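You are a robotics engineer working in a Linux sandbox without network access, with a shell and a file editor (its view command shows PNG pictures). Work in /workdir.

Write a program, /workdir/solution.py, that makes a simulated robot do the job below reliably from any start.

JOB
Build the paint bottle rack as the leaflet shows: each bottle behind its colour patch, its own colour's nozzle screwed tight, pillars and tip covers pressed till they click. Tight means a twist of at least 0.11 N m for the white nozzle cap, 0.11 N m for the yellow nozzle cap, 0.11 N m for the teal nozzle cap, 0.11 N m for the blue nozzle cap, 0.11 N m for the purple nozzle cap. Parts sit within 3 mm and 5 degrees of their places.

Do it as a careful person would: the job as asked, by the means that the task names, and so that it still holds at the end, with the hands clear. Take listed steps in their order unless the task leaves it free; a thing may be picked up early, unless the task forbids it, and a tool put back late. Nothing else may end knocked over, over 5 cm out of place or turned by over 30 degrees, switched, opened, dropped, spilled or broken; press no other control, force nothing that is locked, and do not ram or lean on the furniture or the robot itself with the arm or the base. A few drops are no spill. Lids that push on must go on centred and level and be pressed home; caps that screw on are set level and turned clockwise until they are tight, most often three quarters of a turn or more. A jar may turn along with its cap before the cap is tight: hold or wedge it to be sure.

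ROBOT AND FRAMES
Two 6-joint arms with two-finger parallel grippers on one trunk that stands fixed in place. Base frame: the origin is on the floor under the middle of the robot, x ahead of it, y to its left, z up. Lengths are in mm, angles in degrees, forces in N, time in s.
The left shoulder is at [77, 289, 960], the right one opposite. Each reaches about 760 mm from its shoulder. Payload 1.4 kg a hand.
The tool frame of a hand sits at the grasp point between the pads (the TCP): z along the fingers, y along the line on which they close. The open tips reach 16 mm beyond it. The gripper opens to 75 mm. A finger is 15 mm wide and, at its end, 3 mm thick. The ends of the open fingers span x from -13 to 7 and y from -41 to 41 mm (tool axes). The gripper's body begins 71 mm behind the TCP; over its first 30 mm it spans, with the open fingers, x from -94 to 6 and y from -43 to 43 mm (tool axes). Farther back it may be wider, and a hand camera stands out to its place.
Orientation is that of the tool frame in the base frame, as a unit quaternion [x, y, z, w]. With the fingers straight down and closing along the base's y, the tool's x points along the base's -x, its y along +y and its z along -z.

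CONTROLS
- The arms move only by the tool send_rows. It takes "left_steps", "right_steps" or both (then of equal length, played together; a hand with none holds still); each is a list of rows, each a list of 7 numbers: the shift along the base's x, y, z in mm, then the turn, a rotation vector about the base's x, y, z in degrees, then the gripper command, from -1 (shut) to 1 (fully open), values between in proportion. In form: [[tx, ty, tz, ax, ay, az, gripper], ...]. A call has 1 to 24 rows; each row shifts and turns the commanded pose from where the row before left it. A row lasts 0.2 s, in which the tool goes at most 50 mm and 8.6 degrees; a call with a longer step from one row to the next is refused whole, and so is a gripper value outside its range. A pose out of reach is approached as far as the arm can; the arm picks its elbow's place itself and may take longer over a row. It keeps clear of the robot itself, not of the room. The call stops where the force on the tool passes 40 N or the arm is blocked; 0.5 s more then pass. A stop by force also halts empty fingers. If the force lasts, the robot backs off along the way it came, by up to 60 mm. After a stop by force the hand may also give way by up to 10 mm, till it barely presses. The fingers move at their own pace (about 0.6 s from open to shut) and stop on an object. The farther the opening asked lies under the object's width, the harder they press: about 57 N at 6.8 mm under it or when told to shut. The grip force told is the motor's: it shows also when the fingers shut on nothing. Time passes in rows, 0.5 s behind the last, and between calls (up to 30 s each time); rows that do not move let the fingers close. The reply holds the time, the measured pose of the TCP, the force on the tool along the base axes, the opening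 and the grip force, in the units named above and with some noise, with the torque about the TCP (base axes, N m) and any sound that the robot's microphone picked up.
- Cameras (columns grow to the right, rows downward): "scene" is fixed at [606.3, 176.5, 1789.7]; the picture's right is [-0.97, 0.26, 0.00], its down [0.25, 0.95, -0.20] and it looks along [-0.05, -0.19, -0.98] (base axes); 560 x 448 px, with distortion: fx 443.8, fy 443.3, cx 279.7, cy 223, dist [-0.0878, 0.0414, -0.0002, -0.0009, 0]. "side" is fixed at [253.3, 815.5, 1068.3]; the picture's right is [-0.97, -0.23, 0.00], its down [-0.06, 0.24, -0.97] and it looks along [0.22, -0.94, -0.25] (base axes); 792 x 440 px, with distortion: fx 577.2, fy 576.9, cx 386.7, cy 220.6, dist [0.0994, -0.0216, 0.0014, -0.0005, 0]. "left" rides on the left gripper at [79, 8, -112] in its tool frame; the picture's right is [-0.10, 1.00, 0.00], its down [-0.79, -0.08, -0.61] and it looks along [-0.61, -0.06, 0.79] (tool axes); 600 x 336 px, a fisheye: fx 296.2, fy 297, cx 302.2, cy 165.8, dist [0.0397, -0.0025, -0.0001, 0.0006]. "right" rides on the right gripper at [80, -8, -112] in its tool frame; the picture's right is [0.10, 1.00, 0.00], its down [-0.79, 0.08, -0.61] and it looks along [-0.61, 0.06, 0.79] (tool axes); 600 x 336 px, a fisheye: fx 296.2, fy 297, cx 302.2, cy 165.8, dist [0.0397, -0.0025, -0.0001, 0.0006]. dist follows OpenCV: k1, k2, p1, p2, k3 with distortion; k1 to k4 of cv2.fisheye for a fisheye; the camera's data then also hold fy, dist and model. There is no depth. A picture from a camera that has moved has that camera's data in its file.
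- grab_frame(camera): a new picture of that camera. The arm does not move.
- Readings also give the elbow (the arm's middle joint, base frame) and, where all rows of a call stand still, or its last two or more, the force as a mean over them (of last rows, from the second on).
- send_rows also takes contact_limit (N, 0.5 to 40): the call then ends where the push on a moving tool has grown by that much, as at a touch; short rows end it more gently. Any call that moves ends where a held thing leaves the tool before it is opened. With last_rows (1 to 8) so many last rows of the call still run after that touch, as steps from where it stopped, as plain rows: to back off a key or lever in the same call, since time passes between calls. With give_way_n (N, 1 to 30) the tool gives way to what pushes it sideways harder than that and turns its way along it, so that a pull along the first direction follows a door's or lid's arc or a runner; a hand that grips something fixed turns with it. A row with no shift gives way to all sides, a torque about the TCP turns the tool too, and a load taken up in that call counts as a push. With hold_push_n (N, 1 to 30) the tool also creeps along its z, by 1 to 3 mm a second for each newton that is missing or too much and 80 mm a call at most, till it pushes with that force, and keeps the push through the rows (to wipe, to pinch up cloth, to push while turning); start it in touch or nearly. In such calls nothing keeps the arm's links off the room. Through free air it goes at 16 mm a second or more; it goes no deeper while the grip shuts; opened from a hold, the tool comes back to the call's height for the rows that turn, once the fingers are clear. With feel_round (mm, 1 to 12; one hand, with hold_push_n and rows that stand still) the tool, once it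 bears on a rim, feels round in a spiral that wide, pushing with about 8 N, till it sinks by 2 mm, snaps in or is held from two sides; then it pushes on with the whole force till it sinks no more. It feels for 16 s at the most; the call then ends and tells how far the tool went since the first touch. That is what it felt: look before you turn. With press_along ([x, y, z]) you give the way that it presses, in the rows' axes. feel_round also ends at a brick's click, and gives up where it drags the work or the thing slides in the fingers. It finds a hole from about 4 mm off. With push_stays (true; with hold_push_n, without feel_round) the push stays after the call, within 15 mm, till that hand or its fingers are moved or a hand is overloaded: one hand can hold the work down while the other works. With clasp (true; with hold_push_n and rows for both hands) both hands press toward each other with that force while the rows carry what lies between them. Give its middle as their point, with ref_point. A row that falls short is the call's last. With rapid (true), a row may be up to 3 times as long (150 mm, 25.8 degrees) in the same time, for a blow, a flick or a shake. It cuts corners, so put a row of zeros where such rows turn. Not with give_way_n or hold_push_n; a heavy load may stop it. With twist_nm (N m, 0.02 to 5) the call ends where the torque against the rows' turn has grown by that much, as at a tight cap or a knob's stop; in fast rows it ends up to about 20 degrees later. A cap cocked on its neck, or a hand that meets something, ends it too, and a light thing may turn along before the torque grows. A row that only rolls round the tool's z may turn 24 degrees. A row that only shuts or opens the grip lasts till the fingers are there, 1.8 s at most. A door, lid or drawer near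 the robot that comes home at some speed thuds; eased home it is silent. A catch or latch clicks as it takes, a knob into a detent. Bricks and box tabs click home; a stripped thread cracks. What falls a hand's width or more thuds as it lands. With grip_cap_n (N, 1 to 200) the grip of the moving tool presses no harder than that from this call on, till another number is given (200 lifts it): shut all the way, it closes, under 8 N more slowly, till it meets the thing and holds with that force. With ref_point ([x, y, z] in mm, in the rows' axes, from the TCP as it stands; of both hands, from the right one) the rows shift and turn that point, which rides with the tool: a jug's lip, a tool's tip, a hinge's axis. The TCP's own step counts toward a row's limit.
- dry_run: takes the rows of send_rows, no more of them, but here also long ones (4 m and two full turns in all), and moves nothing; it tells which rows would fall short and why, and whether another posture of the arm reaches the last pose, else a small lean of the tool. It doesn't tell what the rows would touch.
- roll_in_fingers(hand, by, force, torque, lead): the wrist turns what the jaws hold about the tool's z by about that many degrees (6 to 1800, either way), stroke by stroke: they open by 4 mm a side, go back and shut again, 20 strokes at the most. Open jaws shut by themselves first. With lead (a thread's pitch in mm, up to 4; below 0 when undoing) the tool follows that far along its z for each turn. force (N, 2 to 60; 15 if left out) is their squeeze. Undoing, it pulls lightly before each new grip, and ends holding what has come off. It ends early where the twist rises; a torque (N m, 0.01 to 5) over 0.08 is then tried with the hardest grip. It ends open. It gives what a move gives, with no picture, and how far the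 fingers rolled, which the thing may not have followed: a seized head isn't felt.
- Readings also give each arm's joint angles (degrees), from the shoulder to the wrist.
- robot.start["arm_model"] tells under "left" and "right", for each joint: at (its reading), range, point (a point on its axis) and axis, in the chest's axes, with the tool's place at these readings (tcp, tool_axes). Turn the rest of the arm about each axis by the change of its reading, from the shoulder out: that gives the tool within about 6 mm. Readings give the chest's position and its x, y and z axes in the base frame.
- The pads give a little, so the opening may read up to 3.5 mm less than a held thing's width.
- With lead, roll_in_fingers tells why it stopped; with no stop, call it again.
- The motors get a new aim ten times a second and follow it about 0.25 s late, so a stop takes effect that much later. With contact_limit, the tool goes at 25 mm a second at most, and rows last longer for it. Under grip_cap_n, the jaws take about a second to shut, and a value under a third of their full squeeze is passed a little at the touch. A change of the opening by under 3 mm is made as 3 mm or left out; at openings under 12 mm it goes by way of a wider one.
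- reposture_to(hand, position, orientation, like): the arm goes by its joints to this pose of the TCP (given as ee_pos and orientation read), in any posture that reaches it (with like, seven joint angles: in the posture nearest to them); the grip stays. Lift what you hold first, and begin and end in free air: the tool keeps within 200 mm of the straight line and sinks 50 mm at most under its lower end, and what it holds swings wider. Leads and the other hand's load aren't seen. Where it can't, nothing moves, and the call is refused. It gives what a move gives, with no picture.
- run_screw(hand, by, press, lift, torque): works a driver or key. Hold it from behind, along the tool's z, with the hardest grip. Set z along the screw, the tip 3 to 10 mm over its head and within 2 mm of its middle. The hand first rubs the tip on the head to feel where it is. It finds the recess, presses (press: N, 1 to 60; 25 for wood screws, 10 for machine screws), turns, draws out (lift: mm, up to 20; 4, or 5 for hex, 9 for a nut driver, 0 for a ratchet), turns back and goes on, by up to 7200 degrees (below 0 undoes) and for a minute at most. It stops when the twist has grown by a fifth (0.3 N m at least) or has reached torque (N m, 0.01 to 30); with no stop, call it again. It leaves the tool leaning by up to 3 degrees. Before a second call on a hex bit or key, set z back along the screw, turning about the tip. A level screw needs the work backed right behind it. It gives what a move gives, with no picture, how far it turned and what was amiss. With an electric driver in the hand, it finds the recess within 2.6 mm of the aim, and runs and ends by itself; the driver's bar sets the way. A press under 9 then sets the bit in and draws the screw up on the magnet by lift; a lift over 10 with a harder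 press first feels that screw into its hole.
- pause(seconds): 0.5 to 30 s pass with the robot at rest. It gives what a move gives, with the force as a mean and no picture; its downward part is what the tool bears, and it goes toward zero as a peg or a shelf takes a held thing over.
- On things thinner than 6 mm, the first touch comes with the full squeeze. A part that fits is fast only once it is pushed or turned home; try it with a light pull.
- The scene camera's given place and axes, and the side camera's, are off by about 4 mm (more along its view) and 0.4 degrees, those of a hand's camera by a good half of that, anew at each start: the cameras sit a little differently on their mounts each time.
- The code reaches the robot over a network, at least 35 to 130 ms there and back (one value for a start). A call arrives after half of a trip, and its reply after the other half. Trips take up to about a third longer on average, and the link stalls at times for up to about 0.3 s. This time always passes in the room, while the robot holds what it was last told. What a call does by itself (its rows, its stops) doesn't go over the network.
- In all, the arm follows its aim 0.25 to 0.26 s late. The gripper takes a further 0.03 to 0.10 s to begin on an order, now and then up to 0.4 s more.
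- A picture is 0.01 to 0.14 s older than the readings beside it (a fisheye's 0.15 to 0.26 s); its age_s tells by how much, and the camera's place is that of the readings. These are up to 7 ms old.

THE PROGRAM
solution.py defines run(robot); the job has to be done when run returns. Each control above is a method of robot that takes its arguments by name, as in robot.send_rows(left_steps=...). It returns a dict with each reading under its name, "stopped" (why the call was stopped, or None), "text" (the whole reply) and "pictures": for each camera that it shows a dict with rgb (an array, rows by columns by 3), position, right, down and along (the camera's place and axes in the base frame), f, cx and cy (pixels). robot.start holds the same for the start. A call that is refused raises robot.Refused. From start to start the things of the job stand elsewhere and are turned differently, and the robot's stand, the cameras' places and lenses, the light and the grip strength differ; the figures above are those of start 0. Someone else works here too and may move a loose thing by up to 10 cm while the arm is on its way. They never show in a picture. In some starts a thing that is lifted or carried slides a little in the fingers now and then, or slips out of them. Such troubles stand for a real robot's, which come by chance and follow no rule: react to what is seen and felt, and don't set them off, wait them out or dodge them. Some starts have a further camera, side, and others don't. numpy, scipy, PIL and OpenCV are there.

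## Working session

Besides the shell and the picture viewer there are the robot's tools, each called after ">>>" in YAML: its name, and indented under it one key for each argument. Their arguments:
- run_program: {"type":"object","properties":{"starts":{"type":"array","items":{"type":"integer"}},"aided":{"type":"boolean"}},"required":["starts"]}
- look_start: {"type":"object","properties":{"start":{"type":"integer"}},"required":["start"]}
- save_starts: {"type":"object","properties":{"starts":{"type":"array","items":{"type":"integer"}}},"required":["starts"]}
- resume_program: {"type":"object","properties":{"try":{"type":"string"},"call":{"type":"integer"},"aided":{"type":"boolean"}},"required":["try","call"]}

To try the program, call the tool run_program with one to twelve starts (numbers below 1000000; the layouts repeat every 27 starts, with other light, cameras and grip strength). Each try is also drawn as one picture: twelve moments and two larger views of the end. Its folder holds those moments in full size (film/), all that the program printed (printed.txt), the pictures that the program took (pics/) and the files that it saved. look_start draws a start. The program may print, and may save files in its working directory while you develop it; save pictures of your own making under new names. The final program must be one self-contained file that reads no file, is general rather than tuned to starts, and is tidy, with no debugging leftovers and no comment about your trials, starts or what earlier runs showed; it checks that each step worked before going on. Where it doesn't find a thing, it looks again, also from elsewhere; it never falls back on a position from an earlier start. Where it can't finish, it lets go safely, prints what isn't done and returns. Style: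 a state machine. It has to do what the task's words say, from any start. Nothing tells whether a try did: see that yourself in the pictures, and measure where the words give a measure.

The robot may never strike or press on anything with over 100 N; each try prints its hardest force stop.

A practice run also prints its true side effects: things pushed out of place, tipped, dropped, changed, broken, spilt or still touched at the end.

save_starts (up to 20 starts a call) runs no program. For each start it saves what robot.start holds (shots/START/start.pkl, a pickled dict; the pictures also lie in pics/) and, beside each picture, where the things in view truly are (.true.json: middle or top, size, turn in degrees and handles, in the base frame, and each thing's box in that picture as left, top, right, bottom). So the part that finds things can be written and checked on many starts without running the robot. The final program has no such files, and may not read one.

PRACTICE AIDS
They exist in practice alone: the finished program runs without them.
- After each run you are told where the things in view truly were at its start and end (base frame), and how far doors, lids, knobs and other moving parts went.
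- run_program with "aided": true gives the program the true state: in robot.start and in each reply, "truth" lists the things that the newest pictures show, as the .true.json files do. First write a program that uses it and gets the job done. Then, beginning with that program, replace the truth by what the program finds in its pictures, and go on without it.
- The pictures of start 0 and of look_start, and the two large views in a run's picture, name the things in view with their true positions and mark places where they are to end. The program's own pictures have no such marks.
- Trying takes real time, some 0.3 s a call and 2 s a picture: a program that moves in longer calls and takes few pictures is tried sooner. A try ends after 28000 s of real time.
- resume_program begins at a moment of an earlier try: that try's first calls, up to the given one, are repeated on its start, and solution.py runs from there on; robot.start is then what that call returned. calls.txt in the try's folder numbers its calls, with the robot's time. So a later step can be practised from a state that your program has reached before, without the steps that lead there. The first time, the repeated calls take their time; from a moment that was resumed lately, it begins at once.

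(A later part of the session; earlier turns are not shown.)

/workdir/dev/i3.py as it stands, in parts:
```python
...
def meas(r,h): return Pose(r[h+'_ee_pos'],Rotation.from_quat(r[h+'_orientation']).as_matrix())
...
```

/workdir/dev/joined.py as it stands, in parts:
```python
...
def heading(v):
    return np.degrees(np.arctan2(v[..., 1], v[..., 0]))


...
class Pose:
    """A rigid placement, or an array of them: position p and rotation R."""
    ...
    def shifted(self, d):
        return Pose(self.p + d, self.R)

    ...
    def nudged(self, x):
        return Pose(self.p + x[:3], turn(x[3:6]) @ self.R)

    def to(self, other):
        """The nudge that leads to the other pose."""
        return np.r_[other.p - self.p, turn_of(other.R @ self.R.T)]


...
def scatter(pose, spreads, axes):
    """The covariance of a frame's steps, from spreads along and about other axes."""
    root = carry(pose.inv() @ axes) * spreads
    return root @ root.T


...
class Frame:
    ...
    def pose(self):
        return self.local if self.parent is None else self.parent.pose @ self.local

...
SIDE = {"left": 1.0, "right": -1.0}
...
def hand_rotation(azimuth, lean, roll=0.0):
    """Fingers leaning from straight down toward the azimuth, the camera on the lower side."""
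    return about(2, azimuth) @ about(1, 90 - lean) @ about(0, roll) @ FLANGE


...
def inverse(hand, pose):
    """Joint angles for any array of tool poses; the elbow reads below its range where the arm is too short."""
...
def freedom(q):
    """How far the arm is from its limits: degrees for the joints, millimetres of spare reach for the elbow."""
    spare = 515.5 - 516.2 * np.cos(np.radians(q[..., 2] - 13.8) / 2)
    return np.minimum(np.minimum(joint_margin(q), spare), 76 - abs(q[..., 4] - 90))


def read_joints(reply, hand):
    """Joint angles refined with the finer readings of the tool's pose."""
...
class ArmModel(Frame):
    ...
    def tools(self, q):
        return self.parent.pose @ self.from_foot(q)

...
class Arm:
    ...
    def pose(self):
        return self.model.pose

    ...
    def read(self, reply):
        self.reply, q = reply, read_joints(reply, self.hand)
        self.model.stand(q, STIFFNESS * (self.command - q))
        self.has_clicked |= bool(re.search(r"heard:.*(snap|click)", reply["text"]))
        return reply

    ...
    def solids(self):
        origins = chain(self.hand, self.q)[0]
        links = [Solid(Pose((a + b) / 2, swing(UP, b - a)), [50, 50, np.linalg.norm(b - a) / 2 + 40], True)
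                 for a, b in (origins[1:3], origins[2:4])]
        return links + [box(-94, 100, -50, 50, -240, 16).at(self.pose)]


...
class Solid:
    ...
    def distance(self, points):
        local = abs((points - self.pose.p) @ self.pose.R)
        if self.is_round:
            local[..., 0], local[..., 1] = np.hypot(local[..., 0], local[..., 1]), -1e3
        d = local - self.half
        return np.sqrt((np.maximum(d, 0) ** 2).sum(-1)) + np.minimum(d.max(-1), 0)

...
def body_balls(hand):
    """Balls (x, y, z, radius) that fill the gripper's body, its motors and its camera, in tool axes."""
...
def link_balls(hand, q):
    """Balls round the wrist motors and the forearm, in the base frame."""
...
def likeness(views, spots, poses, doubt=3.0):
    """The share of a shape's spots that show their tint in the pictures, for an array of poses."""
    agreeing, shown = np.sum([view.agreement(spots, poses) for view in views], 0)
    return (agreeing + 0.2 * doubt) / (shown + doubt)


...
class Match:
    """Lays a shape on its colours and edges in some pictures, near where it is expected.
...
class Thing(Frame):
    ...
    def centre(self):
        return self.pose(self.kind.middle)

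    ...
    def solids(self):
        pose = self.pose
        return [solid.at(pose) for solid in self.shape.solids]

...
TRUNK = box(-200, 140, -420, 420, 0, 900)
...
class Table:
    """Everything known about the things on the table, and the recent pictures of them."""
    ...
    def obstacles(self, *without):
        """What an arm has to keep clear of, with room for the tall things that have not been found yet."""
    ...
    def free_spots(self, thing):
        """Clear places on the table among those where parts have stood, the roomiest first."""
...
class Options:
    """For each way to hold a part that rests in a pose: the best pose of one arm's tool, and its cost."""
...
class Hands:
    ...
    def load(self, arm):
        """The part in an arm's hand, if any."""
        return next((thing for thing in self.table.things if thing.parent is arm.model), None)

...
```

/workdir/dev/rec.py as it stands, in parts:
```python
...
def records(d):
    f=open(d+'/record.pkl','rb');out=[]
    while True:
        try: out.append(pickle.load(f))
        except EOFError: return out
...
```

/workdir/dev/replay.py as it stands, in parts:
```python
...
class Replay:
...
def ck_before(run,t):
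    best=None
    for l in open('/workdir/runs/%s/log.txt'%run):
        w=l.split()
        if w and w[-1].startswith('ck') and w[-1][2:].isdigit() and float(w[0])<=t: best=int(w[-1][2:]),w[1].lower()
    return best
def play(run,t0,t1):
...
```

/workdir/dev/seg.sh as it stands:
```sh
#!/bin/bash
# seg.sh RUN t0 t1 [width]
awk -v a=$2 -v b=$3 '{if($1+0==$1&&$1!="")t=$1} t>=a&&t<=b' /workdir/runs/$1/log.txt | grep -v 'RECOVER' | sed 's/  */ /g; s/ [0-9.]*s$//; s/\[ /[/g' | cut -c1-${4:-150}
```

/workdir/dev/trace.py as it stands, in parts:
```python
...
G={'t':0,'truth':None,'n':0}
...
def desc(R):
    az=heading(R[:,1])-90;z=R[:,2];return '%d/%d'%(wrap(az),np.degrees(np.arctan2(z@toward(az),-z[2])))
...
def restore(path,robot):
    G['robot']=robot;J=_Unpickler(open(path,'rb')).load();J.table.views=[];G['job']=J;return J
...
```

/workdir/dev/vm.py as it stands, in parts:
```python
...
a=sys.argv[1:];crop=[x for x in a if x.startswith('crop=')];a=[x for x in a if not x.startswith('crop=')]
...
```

```bash
cd /workdir; dev/seg.sh 031_start53 150 206 170; echo; dev/seg.sh 031_start53 305 392 170 | grep -v -E 'line_up|lower|set_open'
```

```text
 154 line_up [-3.3 0.3 -7.2 -0.1 0.6 -0.2]
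 154 #22 seen 3 bas:160/172 [-0. 0.5 -0.4] bbot:L81/132 pil:47/49 [-0.1 0. 0.1]
 154 see_load off [3.2 -0.7 19.2]
 158 press 3 [0.1 -0.4 2.8] F[0.3 -0.8 3.9]
 158 #23 seen 3 bas:131/136 [0.5 -0.4 0.4] bbot:L84/125 pil:49/49 [-0.1 0. 0. ]
 158 see_load off [-0.7 0.1 2.6]
 160 press 7 [-0.2 -0.3 1.5] F[1.7 -0.2 8.7]
 161 press 10 [0.8 0.1 1. ] F[-0.2 -0.9 12.9]
 163 press 13 [0.3 0.1 0.7] F[-1.8 -0.6 15.2]
 164 read ['heard: snap']
 164 press 16 [0.1 0.1 0. ] F[-2.4 -0.5 18.8]
 166 set_opening 27 -> 27.0 0.1N
 168 CHECK pillar cpu 76 
 168 #24 seen 3 bas:138/149 [-0.6 0.8 -0.8] bbot:L92/135 pil:68/71 [0.2 0.1 -0.1]
 168 sits True [0.1 0.1 -0.1] tilt 0.2
 168 CHOOSE pillar cpu 76 ck110
 168 #25 seen 17 bas:328/330 [-0.3 -0. 0. ] pbot:L58/99 bbot:L80/135 tcov:L29/41 wcov:L52/61
 168 plan_leg pillar right 52/44 -59/-37 hold49 last=False cost 29 to [410. -90. 720.]
 168 plan_leg pillar left -64/0 -90/0 hold121 last=False cost 29 to [425. 162. 729.]
 168 plan_leg pillar left 28/44 -90/-37 hold49 last=False cost 29 to [410. 210. 720.]
 168 TAKE pillar cpu 86 
 182 #26 seen 7 bas:127/130 [-0.2 -0.4 -0.1] ybot:L51/70 wbot:L51/76 pil:66/83 [0.8 0.2 0. ]
 182 TROUBLE at confirm:147 < take:155 < take:73
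take: the pillar is not as it was
 184 CHOOSE pillar cpu 86 ck116
 184 #27 seen 20 bas:391/393 [-0.1 -0. -0. ] pbot:L97/135 bbot:L84/135 wbot:L25/34 tcov:L28/41 wcov:L42/61
 184 plan_leg pillar left 28/22 -90/15 hold135 last=False cost 41 to [425. 162. 729.]
 184 plan_leg pillar right 52/44 -90/-45 hold49 last=False cost 27 to [560. -255. 720.]
 184 TAKE pillar cpu 94 
 204 #28 seen 12 bas:202/214 [-0.6 0.2 -3. ] dec:L180/234 pil:67/85 [0.4 0.5 0. ]
 204 TROUBLE at confirm:147 < take:155 < take:73
take: the pillar is not as it was
 206 CHOOSE pillar cpu 94 ck125
 206 #29 seen 18 bas:386/387 [-0. 0.1 -0. ] dec:L135/184 bbot:L88/135 tcov:L29/41 wcov:L41/61
 206 plan_leg pillar right 51/0 -90/0 hold121 last=False cost 29 to [560. -228. 729.]
 206 plan_leg pillar left -64/0 -90/0 hold121 last=False cost 29 to [425. 162. 729.]
 206 plan_leg pillar left 28/22 -90/15 hold135 last=False cost 42 to [425. 162. 729.]
 206 TAKE pillar cpu 106 

 328 #42 seen 9 bas:86/91 [-0.4 -2.5 -2.2] pil:68/84 [-0.2 0.7 -0. ] ycov:L42/42
 328 TROUBLE at confirm:147 < take:155 < take:73
take: the pillar is not as it was
 330 CHOOSE pillar cpu 133 ck194
 330 #43 seen 18 bas:282/310 [-0. 0.1 -0. ] pbot:L99/135 bbot:L93/135 wcov:L44/61
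 330 plan_leg pillar right 51/44 -59/-37 hold49 last=False cost 29 to [410. -90. 720.]
 330 plan_leg pillar right 28/37 90/37 hold141 last=False cost 41 to [410. 33. 729.]
 330 plan_leg pillar right 51/44 -59/-37 hold49 last=False cost 29 to [410. -90. 720.]
 330 plan_leg pillar right 28/37 90/37 hold141 last=False cost 40 to [410. 33. 729.]
 330 TAKE pillar cpu 154 
 356 #44 seen 11 bas:164/172 [-0.6 0.6 -0.1] pil:L53/69 pil:L56/84 pil:69/84 [0.1 0.4 0. ] pcap:L56/84
 356 TROUBLE at confirm:147 < take:155 < take:73
take: the pillar is not as it was
 358 CHOOSE pillar cpu 155 ck200
 358 #45 seen 18 bas:352/354 [-0. 0. 0.] dec:L135/193 bbot:L90/135 tcov:L30/42 wcov:L39/61
 358 plan_leg pillar left 52/0 -90/0 hold121 last=False cost 30 to [425. 162. 729.]
 358 plan_leg pillar right 28/37 90/37 hold141 last=False cost 40 to [410. 33. 729.]
 358 plan_leg pillar right 52/14 90/15 hold129 last=False cost 31 to [410. -117. 729.]
 358 plan_leg pillar right 28/37 90/37 hold141 last=False cost 41 to [410. 33. 729.]
 358 TAKE pillar cpu 176 
 389 resync left
 390 #46 seen 13 bas:80/87 [0.5 1. 0.3] pil:67/84 [-0. 0.1 -0. ]
 390 TROUBLE at confirm:147 < take:155 < take:73
take: the pillar is not as it was
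 392 CHOOSE pillar cpu 176 ck208
 392 #47 seen 17 bas:299/314 [-0. 0. 0.] bbot:L86/135 tbot:L90/135 wbot:L70/99 tcov:L30/42
 392 plan_leg pillar left -127/7 -90/7 hold125 last=False cost 31 to [425. 162. 729.]
 392 plan_leg pillar right 28/37 90/37 hold141 last=False cost 40 to [410. 33. 729.]
 392 plan_leg pillar right 52/44 -59/-37 hold49 last=False cost 29 to [410. -90. 720.]
 392 plan_leg pillar right 28/37 90/37 hold141 last=False cost 41 to [410. 33. 729.]
 392 TAKE pillar cpu 198 
```

```bash
cd /workdir; cat dev/vm.py | head -20; python dev/vm.py 031_start53 2 0.55 26 28 42 46; cat > dev/j3.py <<'E'
exec(open('/workdir/dev/replay.py').read())
_e=Table.either_way
def either_way(s,thing,pose,views,solids):
    r=_e(s,thing,pose,views,solids)
    out=[]
    for sc,p in r:
        m=Match(views,thing.shape,p,scatter(p,0.3*thing.kind.sliding,Pose(p(thing.kind.middle))),solids)
        out.append('%.2f %s %s %d/%d alike %.2f'%(sc,p(thing.kind.middle),p.R[:,2],m.count,m.expected,likeness(views,thing.shape.spots,p[None])[0]))
    sys.__stdout__.write('%d %s | %s\n'%(G['t'],thing,' || '.join(out)));return r
Table.either_way=either_way
sys.stdout=open('/dev/null','w')
play(sys.argv[1],float(sys.argv[2]),float(sys.argv[3]))
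E
SRC=dev/old/src_031 OMP_NUM_THREADS=1 python dev/j3.py 031_start53 170 460
```

```text
# montage of logged views: vm.py run out cols scale n1 n2 ... (optional crop=x0,y0,x1,y1 in doubled pixels)
import sys,glob,cv2,numpy as np
a=sys.argv[1:];crop=[x for x in a if x.startswith('crop=')];a=[x for x in a if not x.startswith('crop=')]
d=glob.glob('/workdir/runs/%s*'%a[0])[0];cols=int(a[1]);sc=float(a[2]);ims=[]
for n in a[3:]:
    im=cv2.imread('%s/v%03d.jpg'%(d,int(n)))
    if crop: x0,y0,x1,y1=map(int,crop[0][5:].split(','));im=im[y0:y1,x0:x1]
    elif ims or im.shape[1]!=1200: im=cv2.resize(im,(1200,672))
    im=cv2.resize(im,None,fx=sc,fy=sc,interpolation=cv2.INTER_AREA if sc<1 else cv2.INTER_CUBIC);cv2.putText(im,n,(4,16),0,.55,(0,255,255),2);ims.append(im)
while len(ims)%cols: ims.append(0*ims[0])
cv2.imwrite('/workdir/dev/v/m.png',np.vstack([np.hstack(ims[i:i+cols]) for i in range(0,len(ims),cols)]))
182 pillar | 0.67 [409.3 222.  728.9] [-0.9 -0.5  0. ] 65/83 alike 0.59 || 0.72 [419.7 227.7 728.9] [ 0.9  0.5 -0. ] 59/69 alike 0.64
203 pillar | 0.63 [418.  -75.3 728.8] [-0.6 -0.8  0. ] 66/85 alike 0.47 || 0.68 [425.2 -66.1 728.8] [ 0.6  0.8 -0. ] 59/69 alike 0.48
228 pillar | 0.85 [417.1  41.7 728.9] [ 0.4 -0.9 -0. ] 81/84 alike 0.68 || 0.65 [412.1  52.4 728.9] [-0.4  0.9  0. ] 65/84 alike 0.57
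255 pillar | 0.89 [426.4 137.4 728.8] [ 0. -1.  0.] 83/87 alike 0.83 || 0.68 [426.3 149.2 728.9] [-0.  1. -0.] 68/87 alike 0.62
327 pillar | 0.58 [425.3 -66.2 728.8] [ 0.6  0.8 -0. ] 68/84 alike 0.23 || 0.73 [418.  -75.5 728.8] [-0.6 -0.8  0. ] 83/85 alike 0.22
356 pillar | 0.68 [418.  -75.4 728.8] [-0.6 -0.8  0. ] 69/84 alike 0.56 || 0.75 [425.2 -66.1 728.8] [ 0.6  0.8 -0. ] 63/69 alike 0.57
390 pillar | 0.56 [425.3 -66.1 728.8] [ 0.6  0.8 -0. ] 67/84 alike 0.20 || 0.70 [418.  -75.4 728.8] [-0.6 -0.8  0. ] 83/85 alike 0.13
426 pillar | 0.70 [418.  -75.2 728.8] [-0.6 -0.8  0. ] 70/84 alike 0.55 || 0.75 [425.2 -66.  728.8] [ 0.6  0.8 -0. ] 63/69 alike 0.53
455 pillar | 0.62 [425.1 -66.  728.8] [ 0.6  0.8 -0. ] 67/83 alike 0.38 || 0.74 [417.8 -75.3 728.8] [-0.6 -0.8  0. ] 80/85 alike 0.37
```

View /workdir/dev/v/m.png

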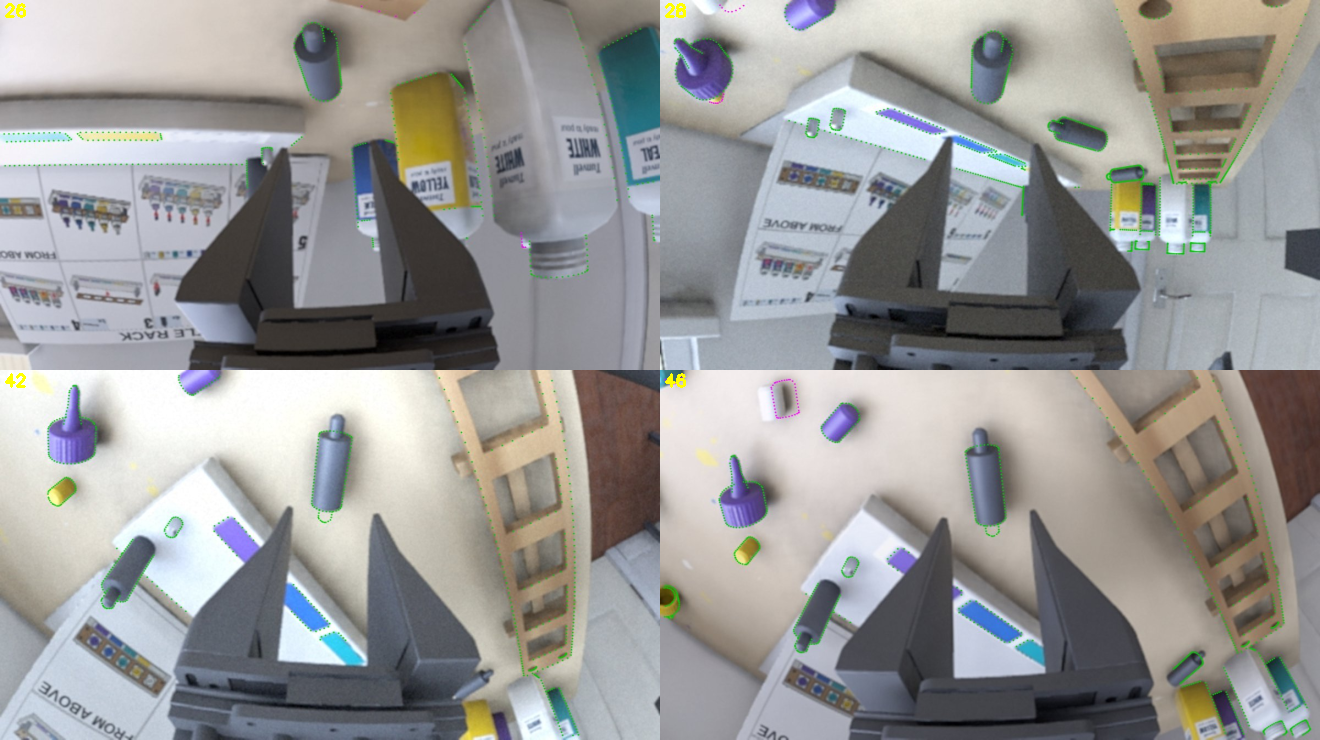

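```bash
cd /workdir; export SRC=dev/old/src_031 OMP_NUM_THREADS=1; python dev/j3.py 031_start33 2065 2075; python dev/j3.py 031_start33 2220 2230;  python dev/j3.py 031_start27 2690 2702; python dev/j3.py 031_start36 2745 2753; dev/seg.sh 031_start33 2050 2072 170; dev/seg.sh 031_start33 2210 2229 170;  dev/seg.sh 031_start27 2360 2387 170; dev/seg.sh 031_start27 2685 2702 170; dev/seg.sh 031_start36 2738 2753 170
```

```text
2070 white cover | 0.64 [ 438.7 -355.8  729.6] [ 0. -0.  1.] 31/41 alike 0.83 || 0.34 [ 438.8 -355.8  728.2] [-0.  0. -1.] 33/61 alike 0.54
2070 white cover | 0.64 [ 438.7 -355.8  729.6] [ 0. -0.  1.] 31/41 alike 0.83 || 0.34 [ 438.8 -355.8  728.2] [-0.  0. -1.] 33/61 alike 0.54
2180 blue cover | 0.86 [ 534.5 -344.4  729.6] [-0.  0.  1.] 42/42 alike 0.92 || 0.48 [ 534.3 -344.4  728.2] [ 0. -0. -1.] 41/62 alike 0.66
2228 purple cover | 0.46 [ 322.  -294.2  726.7] [-0.  1.  0.] 31/40 alike 0.20 || 0.63 [ 322.  -294.4  726.7] [ 0. -1. -0.] 40/40 alike 0.20
2648 blue cover | 0.74 [ 420.9 -241.2  726.7] [0.9 0.4 0. ] 50/61 alike 0.85 || 0.65 [ 420.5 -241.4  726.7] [-0.9 -0.4 -0. ] 31/42 alike 0.83
2701 purple cover | 0.48 [ 500.9 -243.1  726.7] [-0.7  0.7  0. ] 32/40 alike 0.20 || 0.62 [ 501.  -243.2  726.7] [ 0.7 -0.7 -0. ] 39/40 alike 0.20
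2752 purple cover | 0.81 [ 372.6 -202.7  729.6] [0. 0. 1.] 40/40 alike 0.78 || 0.42 [ 372.6 -202.7  728.2] [-0. -0. -1.] 42/61 alike 0.41
2752 purple cover | 0.81 [ 372.6 -202.7  729.6] [0. 0. 1.] 40/40 alike 0.78 || 0.42 [ 372.6 -202.7  728.2] [-0. -0. -1.] 42/61 alike 0.41
 2052 read ['stopped in row 15 (right hand): the torque grew by the amount asked; the commanded pose is now the measured one']
 2052 resync right
 2054 set_opening 42 -> 41.6 0.0N
 2054 stroke 85 True z 96.6 yaw 2.5
 2056 #272 seen 12 bas:70/71 [-0.7 0. -0.4] pbot:33/35 [0.3 0.7 -0.2] pcap:L58/84 [-0.1 0. 0.1] bcap:L31/43 tcap:L50/75
 2056 line_up [-0.7 0.2 -0.4 0.2 0.2 -0. ]
 2057 set_opening 0 -> 29.7 20.3N
 2059 read ['stopped in row 4 (right hand): the torque grew by the amount asked; the commanded pose is now the measured one']
 2060 resync right
 2060 set_opening 42 -> 41.8 0.0N
 2060 stroke 5 True z 96.0 yaw -1.0
 2060 #273 seen 13 bas:66/66 [0.3 -0.7 -0.3] pbot:34/35 [0.4 0. -0.2] pcap:L56/83 [-0.7 -0.1 0.2] bcap:L33/43 tcap:L67/84
 2063 CHECK purple cap cpu 210 
 2063 #274 seen 12 bas:39/39 [-0.2 0.1 -0.1] pbot:28/30 [-0.1 0. -0. ] pcap:L61/85 [-0.2 -0.3 0.2] bcap:L66/84
 2063 sits True [0. -0.1 1.2] tilt 0.3
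 2063 CHOOSE purple cap cpu 210 ck1456
 2063 #275 seen 14 bas:197/205 [-0.8 0.6 0. ] dec:L60/107 bbot:L29/32 wcap:53/70 [-0. 0.3 0. ] wcov:L29/41 [-0.7 1. -0. ]
 2063 plan_leg white cover right 103/-29 44/59 hold80 last=True cost 16 to [541. 92. 868.]
 2063 TAKE white cover cpu 211 
 2071 #276 seen 3 wcov:NO L0/40
 2071 search white cover True (array([439., -356., 730.]), np.float64(1.0))
 2071 TROUBLE at confirm:147 < take:155 < take:73
take: the white cover is not as it was
 2211 press 3 [0.2 1.2 0.5] F[4.7 1. 4.3]
 2211 #300 seen 13 pcap:L61/84 bcap:56/62 [-0.1 0.1 -0.1] bcov:21/24 [0. 0. -0.]
 2211 see_load off [0.1 0.6 0.6]
 2213 press 7 [0.7 -1. 0.5] F[2.3 -0.2 9.1]
 2214 press 10 [0.7 -0.3 0.2] F[3. -0.4 11.1]
 2216 press 13 [0.8 0.3 -0.3] F[-0.4 -0.7 13.6]
 2218 read ['heard: snap']
 2218 press 16 [0.8 0.4 -1.1] F[-1.9 -1.2 16.3]
 2220 set_opening 23 -> 22.7 0.2N
 2222 CHECK blue cover cpu 221 
 2222 #301 seen 12 bcap:42/55 [0.3 0. 0.1] wcap:L46/64 bcov:37/41 [-0.6 -0.2 -0.9]
 2222 sits True [-0.1 0.5 -0.9] tilt 0.5
 2222 CHOOSE blue cover cpu 221 ck1579
 2222 #302 seen 14 bas:122/122 [0.7 -0.3 -0. ] dec:L50/94 ycap:55/72 [-0.4 -0.4 0.2] wcap:L36/56 ycov:40/40 [0.1 -0.3 0. ] wcov:L39/41
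 2222 plan_leg yellow cover None
 2222 plan_leg purple cover right 91/-29 24/60 hold80 last=True cost 16 to [537. -146. 868.]
 2222 TAKE purple cover cpu 221 
 2228 #303 seen 4 bas:38/44 [-0.7 0.5 -0.5] pcov:31/40 [-0.8 -0.2 0. ]
 2228 TROUBLE at confirm:147 < take:155 < take:73
take: the purple cover is not as it was
 2369 line_up [-4. 0.6 -6.5 -0.5 -1.2 0.7]
 2375 lower [-17.4 5.3 2.7 0.2 -0.8 1.9]
 2376 set_opening 0 -> 0.0 43.3N
 2376 TROUBLE at take:166 < take:73
take: the fingers did not close on the white cover
 2378 set_opening 10 -> 10.1 0.0N
 2381 resync right
 2381 CHOOSE white cover cpu 344 ck1684
 2381 #313 seen 16 bas:198/218 [-0. 0.1 0. ] dec:L73/139 ycap:L57/80 wcap:L60/80 [0.9 -0.9 -0.3]
 2381 plan_leg white cover right 0/30 45/30 hold66 last=False cost 22 to [470. 150. 720.]
 2381 TAKE white cover cpu 345 
 2386 #314 seen 2 wcov:NO L7/42
 2386 search white cover True (array([619., -333., 730.]), np.float64(1.0))
 2386 TROUBLE at confirm:147 < take:155 < take:73
take: the white cover is not as it was
 2685 press 10 [0.9 -1.1 0.4] F[1.3 0.3 10.7]
 2687 press 13 [0.5 -0.9 0.6] F[0. 0.9 13.7]
 2689 read ['heard: snap']
 2689 press 16 [0.8 -1. -2.2] F[-1.5 -0.6 16.2]
 2691 set_opening 22 -> 22.3 0.1N
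 2693 CHECK blue cover cpu 362 
 2693 #358 seen 12 pcap:L42/59 bcap:L45/59 [-0. -0.8 0. ] bcov:37/40 [0.3 -0.1 -0.1]
 2693 sits True [0.1 0.2 -0.1] tilt 0.2
 2693 CHOOSE blue cover cpu 362 ck1937
 2693 #359 seen 10 bas:77/77 [0.5 -0.1 0. ] dec:L46/81 ybot:L16/17 pcap:32/39 [-0. -0.1 -0. ] wcap:L36/49 pcov:40/40 [0. -0.3 0. ]
 2693 plan_leg purple cover right 136/-29 27/60 hold80 last=True cost 19 to [586. -95. 868.]
 2693 TAKE purple cover cpu 363 
 2701 #360 seen 6 bas:142/145 [0.3 0.8 1.1] pbot:L22/31 ybot:L14/14 pcov:32/40 [-0.3 -0.4 0. ]
 2701 TROUBLE at confirm:147 < take:155 < take:73
take: the purple cover is not as it was
 2738 read ['heard: snap']
 2738 press 16 [1.3 3.3 -2.1] F[1.6 0.5 15. ]
 2740 set_opening 22 -> 22.7 0.0N
 2742 CHECK blue cover cpu 336 
 2742 #367 seen 12 bcap:51/61 [1.6 0.5 0.5] bcov:37/41 [0.2 0. -0.8]
 2742 sits True [0. -0.1 -0.6] tilt 0.4
 2742 CHOOSE blue cover cpu 336 ck1984
 2742 #368 seen 9 bas:74/74 [0.1 -0.1 0. ] tcov:57/61 [-0.3 -0.4 0. ]
 2742 plan_leg teal cover right -49/0 -60/0 hold20 last=False cost 29 to [445. -173. 727.]
 2742 plan_leg purple cover right 112/-29 30/57 hold80 last=True cost 14 to [587. -39. 867.]
 2742 TAKE purple cover cpu 340 
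 2752 #369 seen 3 bas:93/98 [-0.8 -0.1 -1.1] pil:L12/15 pcov:? L13/41 tcov:L25/38
 2752 search purple cover True (array([373., -203., 730.]), np.float64(1.0))
 2752 TROUBLE at confirm:147 < take:155 < take:73
take: the purple cover is not as it was
```

```bash
cd /workdir; export SRC=dev/old/src_031 OMP_NUM_THREADS=1; cat > dev/j4.py <<'E'
exec(open('/workdir/dev/replay.py').read())
run=sys.argv[1];c=ck_before(run,float(sys.argv[2]));J=restore('/workdir/runs/%s/ck%04d.pkl'%(run,c[0]),Replay(run,c[0]))
th=[t for t in J.table.things if str(t)==sys.argv[3] and t.parent is None][int(sys.argv[4]) if len(sys.argv)>4 else 0]
print(th,th.centre,th.pose.R[:,2],'base',J.table.base.pose.p,heading(J.table.base.pose.R[:,0]))
for t in J.table.things:
    if t is not th and t.known:
        d=min(s.distance(th.centre[None])[0] for s in t.solids())
        if d<70: print('  ',t,t.centre,t.pose.R[:,2],'%.0f'%d)
E
python dev/j4.py 031_start33 2222 'yellow cover'; dev/seg.sh 031_start27 775 850 170 | grep -v -E 'set_open'; dev/seg.sh 031_start27 868 903 170| grep -v -E 'set_open'
```

```text
yellow cover [ 546.1 -233.1  726.7] [-0.9  0.4 -0. ] base [538.9 -27.3 742.5] -0.6475359624874021
   base [538.9 -27.3 742.5] [ 0. -0.  1.] 29
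   deck [539.3 -26.9 787.8] [-0. -0.  1.] 65
   purple bottle [ 537.5 -145.6  795.8] [0. 0. 1.] 69
   pillar [ 555.1 -188.3  768.8] [-0. -0.  1.] 40
   pillar [ 522.  -184.8  769.2] [0. 0. 1.] 48
 777 line_up [-1.9 1.9 -8.1 -0.3 0.2 0. ]
 777 #131 seen 12 bas:15/16 [0.1 -0. 0.1] tbot:? L62/102
 777 see_load off [1.8 -1.5 57.8]
 780 press 3 [-1.9 1.6 30.3] F[5.5 -3.9 0.5]
 780 #132 seen 14 bas:25/27 [-0.6 -0.7 0. ] dec:L81/131 tbot:L43/83 [14.8 -0.5 6.7] pil:L13/17
 780 see_load off [-0.4 2.8 25.9]
 784 press 2 [-0.2 0.5 0.5] F[3.3 -2.1 0.2]
 788 CHECK teal bottle cpu 96 
 788 #133 seen 13 bas:16/16 [-0.1 0. -0. ] dec:L53/73 tbot:L48/62 [-1.2 -0.2 0.3]
 788 sits True [-0.7 -0. 0.1] tilt 1.2
 788 CHOOSE teal bottle cpu 96 ck649
 788 #134 seen 13 bas:103/103 [0. 0.1 0. ] pbot:L63/88 bbot:L68/119 [-0.7 -0.5 -0. ]
 788 plan_leg blue bottle left 0/45 0/44 hold96 last=True cost 11 to [586. -36. 743.]
 788 TAKE blue bottle cpu 96 
 793 #135 seen 6 bbot:L52/77 [-0.5 0.3 0.2] ybot:L58/73 pil:L13/18
 800 line_up [-3.3 1.1 -12.4 -0.1 0.6 -0. ]
 806 lower [-0.8 0.8 -2.4 -0.2 -0.3 -0. ]
 810 #136 seen 5 bbot:? L58/97
 810 FIT blue bottle cpu 97 
 810 TROUBLE at offer:48 < enter:69 < fit:98 < fit:93
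fit: the blue bottle cannot be fitted as it is held
 814 PUT_BACK blue bottle cpu 97 
 817 resync left
 818 #137 seen 12 bas:167/170 [-0.1 -0.2 0. ] dec:L82/101 bbot:L55/89 [-1.3 0. -3.9]
 821 lower [4.4 -1.1 -0.3 -0.4 -1.4 -0. ]
 825 #138 seen 13 bas:171/173 [-0.1 0.3 -0.4] dec:L82/120 bbot:L47/67 [-7.9 -0.6 0.1] pil:L26/37
 825 CHOOSE blue bottle cpu 98 ck680
 825 #139 seen 15 bas:217/217 [0.1 0. 0. ] bbot:26/26 [-0.1 0. 0. ] tbot:L56/86 ybot:L62/89 wbot:L46/69
 825 plan_leg blue bottle right 87/52 0/52 hold100 last=True cost 13 to [586. -36. 743.]
 825 TAKE blue bottle cpu 99 
 838 #140 seen 4 dec:L12/17 bbot:L38/71 [-0.1 -1.6 -0. ]
 843 line_up [-1.1 -0.9 -10.2 -0.5 0.2 -0.2]
 846 lower [0.1 1.1 0.3 0.1 -0.4 -0.2]
 850 #141 seen 3 bbot:L55/73 [0.5 0.1 -1.7]
 850 FIT blue bottle cpu 99 
 868 line_up [-1.4 -1.5 -7.7 -0.4 -0. -0.1]
 868 #143 seen 7 bbot:52/73 [-0.1 0. 0. ] tbot:L63/81
 868 see_load off [1.4 1.9 58.1]
 871 press 3 [-1.4 -0.8 41.8] F[1.8 1.8 1.9]
 871 #144 seen 7 bbot:47/66 [0.1 -0. 0. ]
 871 see_load off [-1. -1.4 41.7]
 875 press 2 [1.7 0.2 3.1] F[2.4 1.6 1.7]
 876 press 4 [2. 0.2 0.9] F[3.2 1.1 3. ]
 881 CHECK blue bottle cpu 100 
 881 #145 seen 6 bbot:L46/62 [0.8 0.2 -0. ] tbot:L59/79 ybot:L57/80 wbot:L44/58
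 881 sits True [0.1 -0.1 0.3] tilt 1.0
 881 CHOOSE blue bottle cpu 100 ck723
 881 #146 seen 14 bas:77/78 [0.5 0.1 0. ] pbot:79/110 [-0. 0. 0.] wbot:L51/70
 881 plan_leg purple bottle left 5/52 0/52 hold101 last=True cost 16 to [586. -95. 742.]
 881 TAKE purple bottle cpu 101 
 893 #147 seen 9 bas:84/90 [0.7 -0.2 1.2] pbot:57/77 [0.3 0.6 -0.1] wbot:L62/70 pil:L30/49
 896 line_up [-6. 0.7 -11.5 -0.2 1.8 -0.4]
 898 lower [-0.9 0.7 1.1 -0.2 0.1 -0.4]
 902 #148 seen 9 bas:94/97 [-0.1 -0.2 0.1] pbot:L40/95 [14.7 1.6 -5.9] pil:L33/46
 902 FIT purple bottle cpu 101 
 902 TROUBLE at offer:48 < enter:69 < fit:98 < fit:93
fit: the purple bottle cannot be fitted as it is held
```

```bash
cd /workdir; export SRC=dev/old/src_031 OMP_NUM_THREADS=1; cat >> dev/j4.py <<'E'
holds=HOLDS[th.kind];solids=J.table.obstacles(th)
for arm in J.hands.arms:
    o=Options(arm,holds,th.pose,solids,False);ok=np.nonzero(np.isfinite(o.costs))[0]
    print(arm.hand,len(ok),[(int(i),desc(o.tools[i].R),round(float(o.costs[i]),1)) for i in ok[np.argsort(o.costs[ok])][:8]],holds.straight)
    o=Options(arm,holds,th.pose,[TRUNK],False);ok=np.nonzero(np.isfinite(o.costs))[0]
    print('  free',len(ok),[(int(i),desc(o.tools[i].R),round(float(o.costs[i]),1)) for i in ok[np.argsort(o.costs[ok])][:8]])
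print('spots',list(J.table.free_spots(th)))
print([(str(t),t.centre.round()) for t in J.table.things if t.parent is None], J.table.leaflet.pose.p)
E
python dev/j4.py 031_start33 2222 'yellow cover' | tail -6; python dev/vm.py 031_start33 2 0.55 302 303
```

```text
left 0 [] 114
  free 0 []
right 0 [] 114
  free 8 [(23, '-23/7', 3.2), (26, '-23/15', 3.9), (29, '-23/22', 5.1), (32, '-23/30', 6.7), (22, '-23/7', 7.7), (35, '-23/37', 8.4), (41, '-23/52', 9.1), (38, '-23/45', 9.3)]
spots [array([425., 135.]), array([425., -75.]), array([455., 210.]), array([425.,  60.]), array([ 455., -270.]), array([ 425., -195.]), array([380., 195.]), array([ 440., -345.]), array([410., 270.]), array([ 530., -270.]), array([ 605., -270.]), array([ 365., -345.]), array([530., 195.]), array([ 380., -270.])]
[('base', array([539., -27., 742.])), ('leaflet', array([625.,  17., 720.])), ('purple cover', array([ 323., -294.,  727.])), ('yellow cover', array([ 546., -233.,  727.]))] [625.3  16.6 719.9]
```

View /workdir/dev/v/m.png

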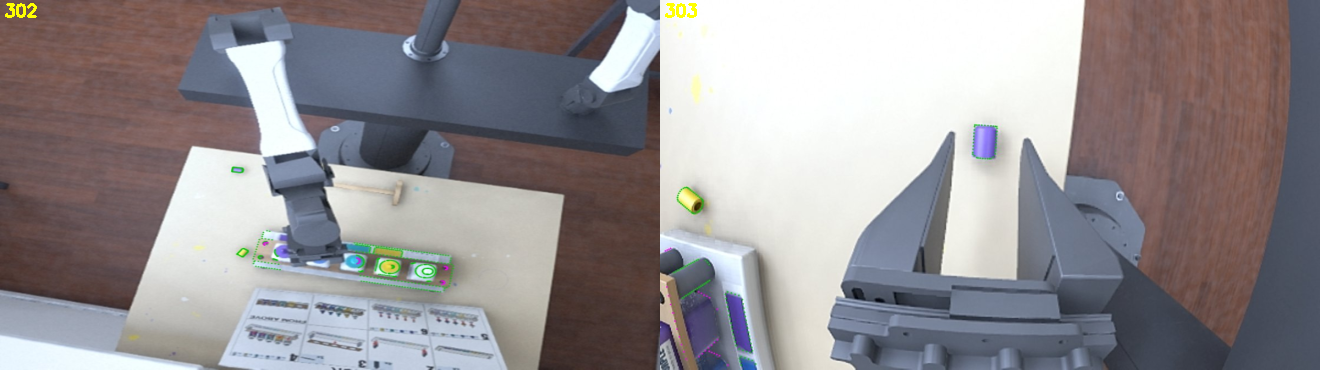

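```bash
cd /workdir; export SRC=dev/old/src_031 OMP_NUM_THREADS=1; for s in 39 50 41 31; do echo == $s; grep -E '^(take|fit|choose|set_down|put_back|check|screw|find|recover|survey|finish): ' runs/031_start$s/log.txt | cut -c1-70 | uniq -c; grep -m1 -B8 'no way' runs/031_start$s/log.txt | cut -c1-150 | sed 's/  */ /g'; done
```

```text
== 39
      1 choose: no way to fit the pillar
      1 take: the pillar is not as it was
      1 choose: no way to fit the pillar
      3 take: the pillar is not as it was
      1 take: the fingers did not close on the pillar
      1 take: the pillar is not as it was
 340 set_opening 27 -> 27.0 0.1N
 341 CHECK pillar cpu 94 
 341 #48 seen 6 bas:30/30 [-0.1 0.4 0.1] pil:70/71 [-0.2 0.3 -0.2] 0.1s
 341 sits True [-0.2 0.3 -0.2] tilt 0.1
 341 CHOOSE pillar cpu 94 ck223
 341 #49 seen 15 bas:218/218 [-0.4 -0.2 0. ] ycap:L61/85 0.1s
 341 plan_leg pillar None 0.0s
 341 TROUBLE at choose:62
choose: no way to fit the pillar
== 50
      8 choose: no way to fit the pillar
 282 #44 seen 8 bas:10/12 [-0.2 -0. -0.2] pbot:L53/95 tbot:L89/135 wbot:L19/27 pil:L28/40 [-0. 0.5 0.3] 0.2s
 285 lower [ 8. 2.6 -1.2 0.1 -1.6 0.3]
 287 set_opening 26 -> 26.5 0.1N
 289 #45 seen 9 bas:21/21 [-0.5 -0. -0.5] pbot:L53/88 tbot:L85/132 pil:79/85 [-8.1 -0.7 0. ] 0.2s
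 289 CHOOSE pillar cpu 57 ck212
 289 #46 seen 21 bas:318/321 [-0. -0. 0.] dec:L159/229 tbot:L19/30 pil:33/33 [0.1 0.1 0. ] 0.3s
 289 plan_leg pillar None 0.0s
 289 TROUBLE at choose:62
choose: no way to fit the pillar
== 41
      1 fit: stopped in row 5 (left hand): the arm was blocked; the commanded 
      7 choose: the base is nowhere to be seen
== 31
      8 take: the fingers did not close on the deck
```

```bash
cd /workdir; export SRC=dev/old/src_031 OMP_NUM_THREADS=1; python dev/j4.py 031_start39 341 pillar | head -12 | cut -c1-330; python dev/j4.py 031_start50 289 pillar 0| head -10| cut -c1-330; python dev/j4.py 031_start50 289 pillar 1| head -10| cut -c1-330; python dev/vm.py 031_start39 1 0.55 49; cp dev/v/m.png /tmp/a.png; python dev/vm.py 031_start50 1 0.55 46; python -c "
import cv2,numpy as np
cv2.imwrite('dev/v/m.png',np.hstack([cv2.imread('/tmp/a.png'),cv2.imread('dev/v/m.png')]))"
```

```text
pillar [375.1 118.8 728.9] [ 1.  0. -0.] base [492.  -34.3 742.4] -0.23197458660115838
   base [492.  -34.3 742.4] [ 0. -0.  1.] 63
   deck [290.  -46.3 738. ] [ 0. -0.  1.] 51
   yellow bottle [372.6 188.1 774.4] [ 0. -0.  1.] 46
   white bottle [305.3 182.8 774.4] [0. 0. 1.] 69
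left 0 [] 152
  free 22 [(121, '0/0', 2.4), (125, '0/7', 2.8), (117, '0/-7', 2.9), (123, '0/0', 3.0), (127, '0/7', 3.4), (129, '0/14', 3.5), (119, '0/-7', 3.6), (113, '0/-15', 3.8)]
right 0 [] 152
  free 15 [(129, '0/14', 4.2), (133, '0/22', 4.8), (131, '0/14', 4.9), (135, '0/22', 5.5), (137, '0/29', 6.1), (139, '0/29', 6.7), (141, '0/37', 7.3), (143, '0/37', 7.9)]
spots [array([380., -60.]), array([380.,  90.]), array([380.,  15.]), array([ 500., -270.]), array([ 515., -345.]), array([ 365., -225.]), array([410., 240.]), array([ 575., -240.]), array([ 320., -330.])]
[('base', array([492., -34., 742.])), ('leaflet', array([587.,   8., 720.])), ('deck', array([290., -46., 738.])), ('purple bottle', array([386., 292., 774.])), ('blue bottle', array([483., 205., 774.])), ('teal bottle', array([290., 259., 774.])), ('yellow bottle', array([373., 188., 774.])), ('white bottle', array([305., 183.,
pillar [439.3 356.9 728.9] [ 0.  1. -0.] base [590.1  69.7 742.5] 0.017162994177437767
   teal bottle [373.5 394.6 774.4] [-0.  0.  1.] 50
   white bottle [377.4 316.3 774.4] [0. 0. 1.] 55
left 0 [] 152
  free 48 [(121, '89/0', 2.7), (25, '-90/0', 3.2), (117, '89/-7', 3.2), (125, '89/7', 3.3), (123, '89/0', 3.3), (21, '-90/-7', 3.6), (29, '-90/7', 3.8), (27, '-90/0', 3.8)]
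right 0 [] 152
  free 0 []
spots [array([470., 105.]), array([455., 360.]), array([470., 180.]), array([470.,  30.]), array([ 485., -105.]), array([ 560., -210.]), array([545., 315.]), array([ 485., -240.]), array([ 395., -225.]), array([425., 255.]), array([620., 300.]), array([ 665., -180.])]
[('base', array([590.,  70., 742.])), ('leaflet', array([672.,  61., 720.])), ('deck', array([386.,  58., 738.])), ('purple bottle', array([568., 391., 774.])), ('blue bottle', array([670., 338., 774.])), ('teal bottle', array([373., 395., 774.])), ('yellow bottle', array([482., 271., 774.])), ('white bottle', array([377., 316.,Traceback (most recent call last):
  File "/workdir/dev/j4.py", line 3, in <module>
    th=[t for t in J.table.things if str(t)==sys.argv[3] and t.parent is None][int(sys.argv[4]) if len(sys.argv)>4 else 0]
       ~~~~~~~~~~~~~~~~~~~~~~~~~~~~~~~~~~~~~~~~~~~~~~~~~~~~~~~~~~~~~~~~~~~~~~~^^^^^^^^^^^^^^^^^^^^^^^^^^^^^^^^^^^^^^^^^^^^
IndexError: list index out of range
```

View /workdir/dev/v/m.png

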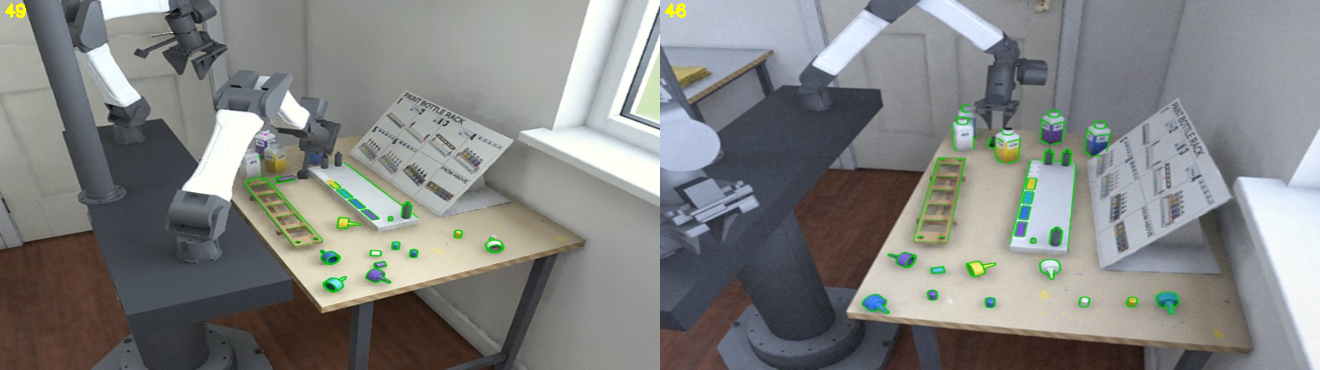

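```bash
cd /workdir; cat > dev/j5.py <<'E'
import sys,pickle,glob
exec(open('/workdir/dev/i3.py').read().split("if __name__")[0])
out=[]
for d in sorted(glob.glob('runs/03[01]_*')):
    R=records(d);cmd={h:meas(R[0][2],h) for h in SIDE};prev=R[0][2]
    for n,(name,k,r) in enumerate(R):
        if isinstance(r,str) or name in('grab_frame','start'): continue
        if name=='reposture_to': h=k['hand'];cmd[h]=Pose(k['position'],Rotation.from_quat(k['orientation']).as_matrix())
        if name=='send_rows':
            h='left' if 'left_steps' in k else 'right';c0=cmd[h]
            for row in np.array(k[h+'_steps']): cmd[h]=cmd[h].nudged(row)
            m=meas(prev,h);lag=m.to(cmd[h]) if r['stopped'] else meas(r,h).to(cmd[h]);q=read_joints(prev if r['stopped'] else r,h);dq=inverse(h,cmd[h])-q
            if abs(dq[3])>14 and len(k[h+'_steps'])<8: out.append((np.linalg.norm(lag[:3]),np.linalg.norm(lag[3:]),dq.round(1),np.array(prev[h+'_wrist_force']).round(),np.array(r[h+'_wrist_force']).round(),'snap' in r['text'],d[-2:],n,(r['stopped'] or '')[:62]))
            if r['stopped']: cmd[h]=meas(r,h)
        prev=r
out.sort(key=lambda o:-o[1])
for o in out[:22]: print('%.0f mm %.1f deg'%o[:2],*o[2:])
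print([ (round(o[0]),round(o[1])) for o in out[22:]])
E
python dev/j5.py | sed 's/  */ /g' | cut -c1-190
```

```text
251 mm 45.0 deg [-0. 9.6 6.4 28.9 0.3 -0.4] [ 2. 0. 20.] [-2. -0. 2.] False 27 1883 stopped in row 5 (right hand): the arm was blocked; the comman
225 mm 43.8 deg [-0.3 8.3 6.9 28.5 -1.3 -1.2] [ 2. -2. 20.] [-3. 2. 3.] True 53 1558 stopped in row 5 (left hand): the arm was blocked; the command
224 mm 43.7 deg [ 0.1 11. 8.4 24.3 -0.1 0.2] [ 2. 0. 24.] [-2. 1. 2.] False 36 1799 stopped in row 5 (left hand): the arm was blocked; the command
204 mm 39.4 deg [ 0. 9.8 7.6 22. -0.1 0.2] [ 6. -2. 23.] [ 2. 0. 24.] False 36 1798 
226 mm 39.0 deg [-0. 9.1 6. 23.9 -0.5 -0.3] [ 2. -0. 18.] [-3. 2. 3.] True 41 111 stopped in row 5 (left hand): the arm was blocked; the command
218 mm 38.6 deg [ 0. 8.2 5.4 24.9 0.3 -0.4] [ 0. -0. 17.] [ 2. 0. 20.] False 27 1882 
199 mm 38.5 deg [-0.3 7.2 6. 25.3 -1.2 -1.2] [ 3. -2. 18.] [ 2. -2. 20.] False 53 1557 
186 mm 35.4 deg [ 0.1 8.9 6.8 19.7 0.1 0.3] [ 3. -1. 22.] [ 6. -2. 23.] False 36 1797 
206 mm 34.7 deg [ 0.1 9.6 5.8 19.4 -0.3 -0.2] [-3. 3. 16.] [-1. 0. 22.] False 36 2062 
211 mm 34.7 deg [ 0. 8.1 4.6 21.9 0.8 -0.4] [ 3. 2. 14.] [ 0. -1. 16.] True 36 1889 
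199 mm 34.3 deg [-0.1 7.7 5.2 21.3 0.8 -0.5] [-3. -1. 16.] [-3. -2. 1.] False 53 1498 stopped in row 5 (right hand): the arm was blocked; the comman
177 mm 34.0 deg [-0.3 6.3 5.1 22.6 -1.4 -1.2] [ 0. -1. 15.] [ 3. -2. 18.] False 53 1556 
196 mm 33.5 deg [-0. 7.8 5.2 20.6 -0.3 -0.3] [ 2. -1. 14.] [ 2. -0. 18.] False 41 110 
186 mm 33.0 deg [ 0.1 6.6 4.8 21.6 0.7 -0.3] [ 2. 0. 14.] [ 2. 0. 16.] True 27 1980 
186 mm 32.5 deg [-0.1 7.1 4.5 20.9 0.3 -0.3] [ 1. -1. 13.] [ 0. -0. 17.] False 27 1881 
182 mm 32.1 deg [ 0.1 7. 4.7 20.4 0.4 -0.2] [ 0. 1. 14.] [-2. -1. 16.] True 27 1933 
167 mm 31.5 deg [ 0.2 8.2 5.8 17.5 0.2 0.4] [ 0. 1. 18.] [ 3. -1. 22.] False 36 1796 
192 mm 30.7 deg [-0.2 8. 3.9 18.7 -0.1 0.5] [-0. 1. 14.] [-1. 1. 19.] True 31 249 
190 mm 30.5 deg [ 0. 7.5 4.5 18.5 -0.2 0.2] [-4. 3. 15.] [-2. 1. 17.] True 53 182 
181 mm 30.5 deg [-0.3 6.9 4.3 19.2 0.1 -0.5] [-0. 1. 13.] [-0. 1. 16.] True 31 190 
182 mm 29.8 deg [-0.2 7.3 4.3 18.2 0. -0. ] [-2. 2. 15.] [-2. 1. 16.] True 53 295 
180 mm 29.7 deg [-0. 8.2 5.4 16.2 -0.3 -0.2] [-2. 1. 16.] [-3. 3. 16.] False 36 2061 
[(153, 29), (176, 28), (164, 28), (167, 28), (176, 28), (163, 28), (158, 28), (161, 28), (168, 27), (147, 27), (155, 27), (143, 27), (157, 27), (153, 26), (153, 26), (161, 25), (157, 25), (1
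```

```bash
cd /workdir; cp solution.py dev/wrapper.py; cat > solution.py <<'E'
exec(open('/workdir/dev/joined.py').read())
import pickle
def run(robot):
    rng=np.random.default_rng(0);out=[]
    for hand in SIDE:
        r=robot.start;now=Pose(r[hand+'_ee_pos'],Rotation.from_quat(r[hand+'_orientation']).as_matrix());n=0
        while n<350:
            R=hand_rotation(rng.uniform(-130,130),rng.uniform(-50,60));p=np.array([rng.uniform(200,400),SIDE[hand]*rng.uniform(-120,460),rng.uniform(728,900)])
            goal=Pose(p,R);q=inverse(hand,goal)
            if freedom(q)<3: continue
            b=body_balls(hand);c,rad=link_balls(hand,q)
            d=min((TRUNK.distance(goal(b[:,:3]))-b[:,3]).min(),(TRUNK.distance(c)-rad).min())
            if not -25<d<50: continue
            mid=goal.shifted([90,0,40])
            rows=[now.to(mid).tolist()+[1],mid.to(goal).tolist()+[1]]
            try: t=robot.dry_run(**{hand+'_steps':rows})['text']
            except robot.Refused as e: t='REFUSED '+str(e)
            out.append((hand,p,R,t));n+=1
    pickle.dump(out,open('dry.pkl','wb'))
E
python - <<'E'
import glob,json
xs=[]
for f in glob.glob('/workdir/shots/*/pics/*scene*.true.json')+glob.glob('/workdir/shots/*/*scene*.true.json'):
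    d=json.load(open(f))
    for t in (d if isinstance(d,list) else d.get('things',[])):
        if 'deck' in str(t.get('name','')): xs.append(t)
print(len(xs),xs[:1])
E
```

```text
31 [{'name': 'rack deck', 'centre': [334.0, 34.0, 738.0], 'size': [348.0, 58.0, 8.0], 'yaw': -88.0, 'tilt': 0, 'foot_top_z': [734.0, 742.0], 'box': [191, 281, 366, 325]}]
```

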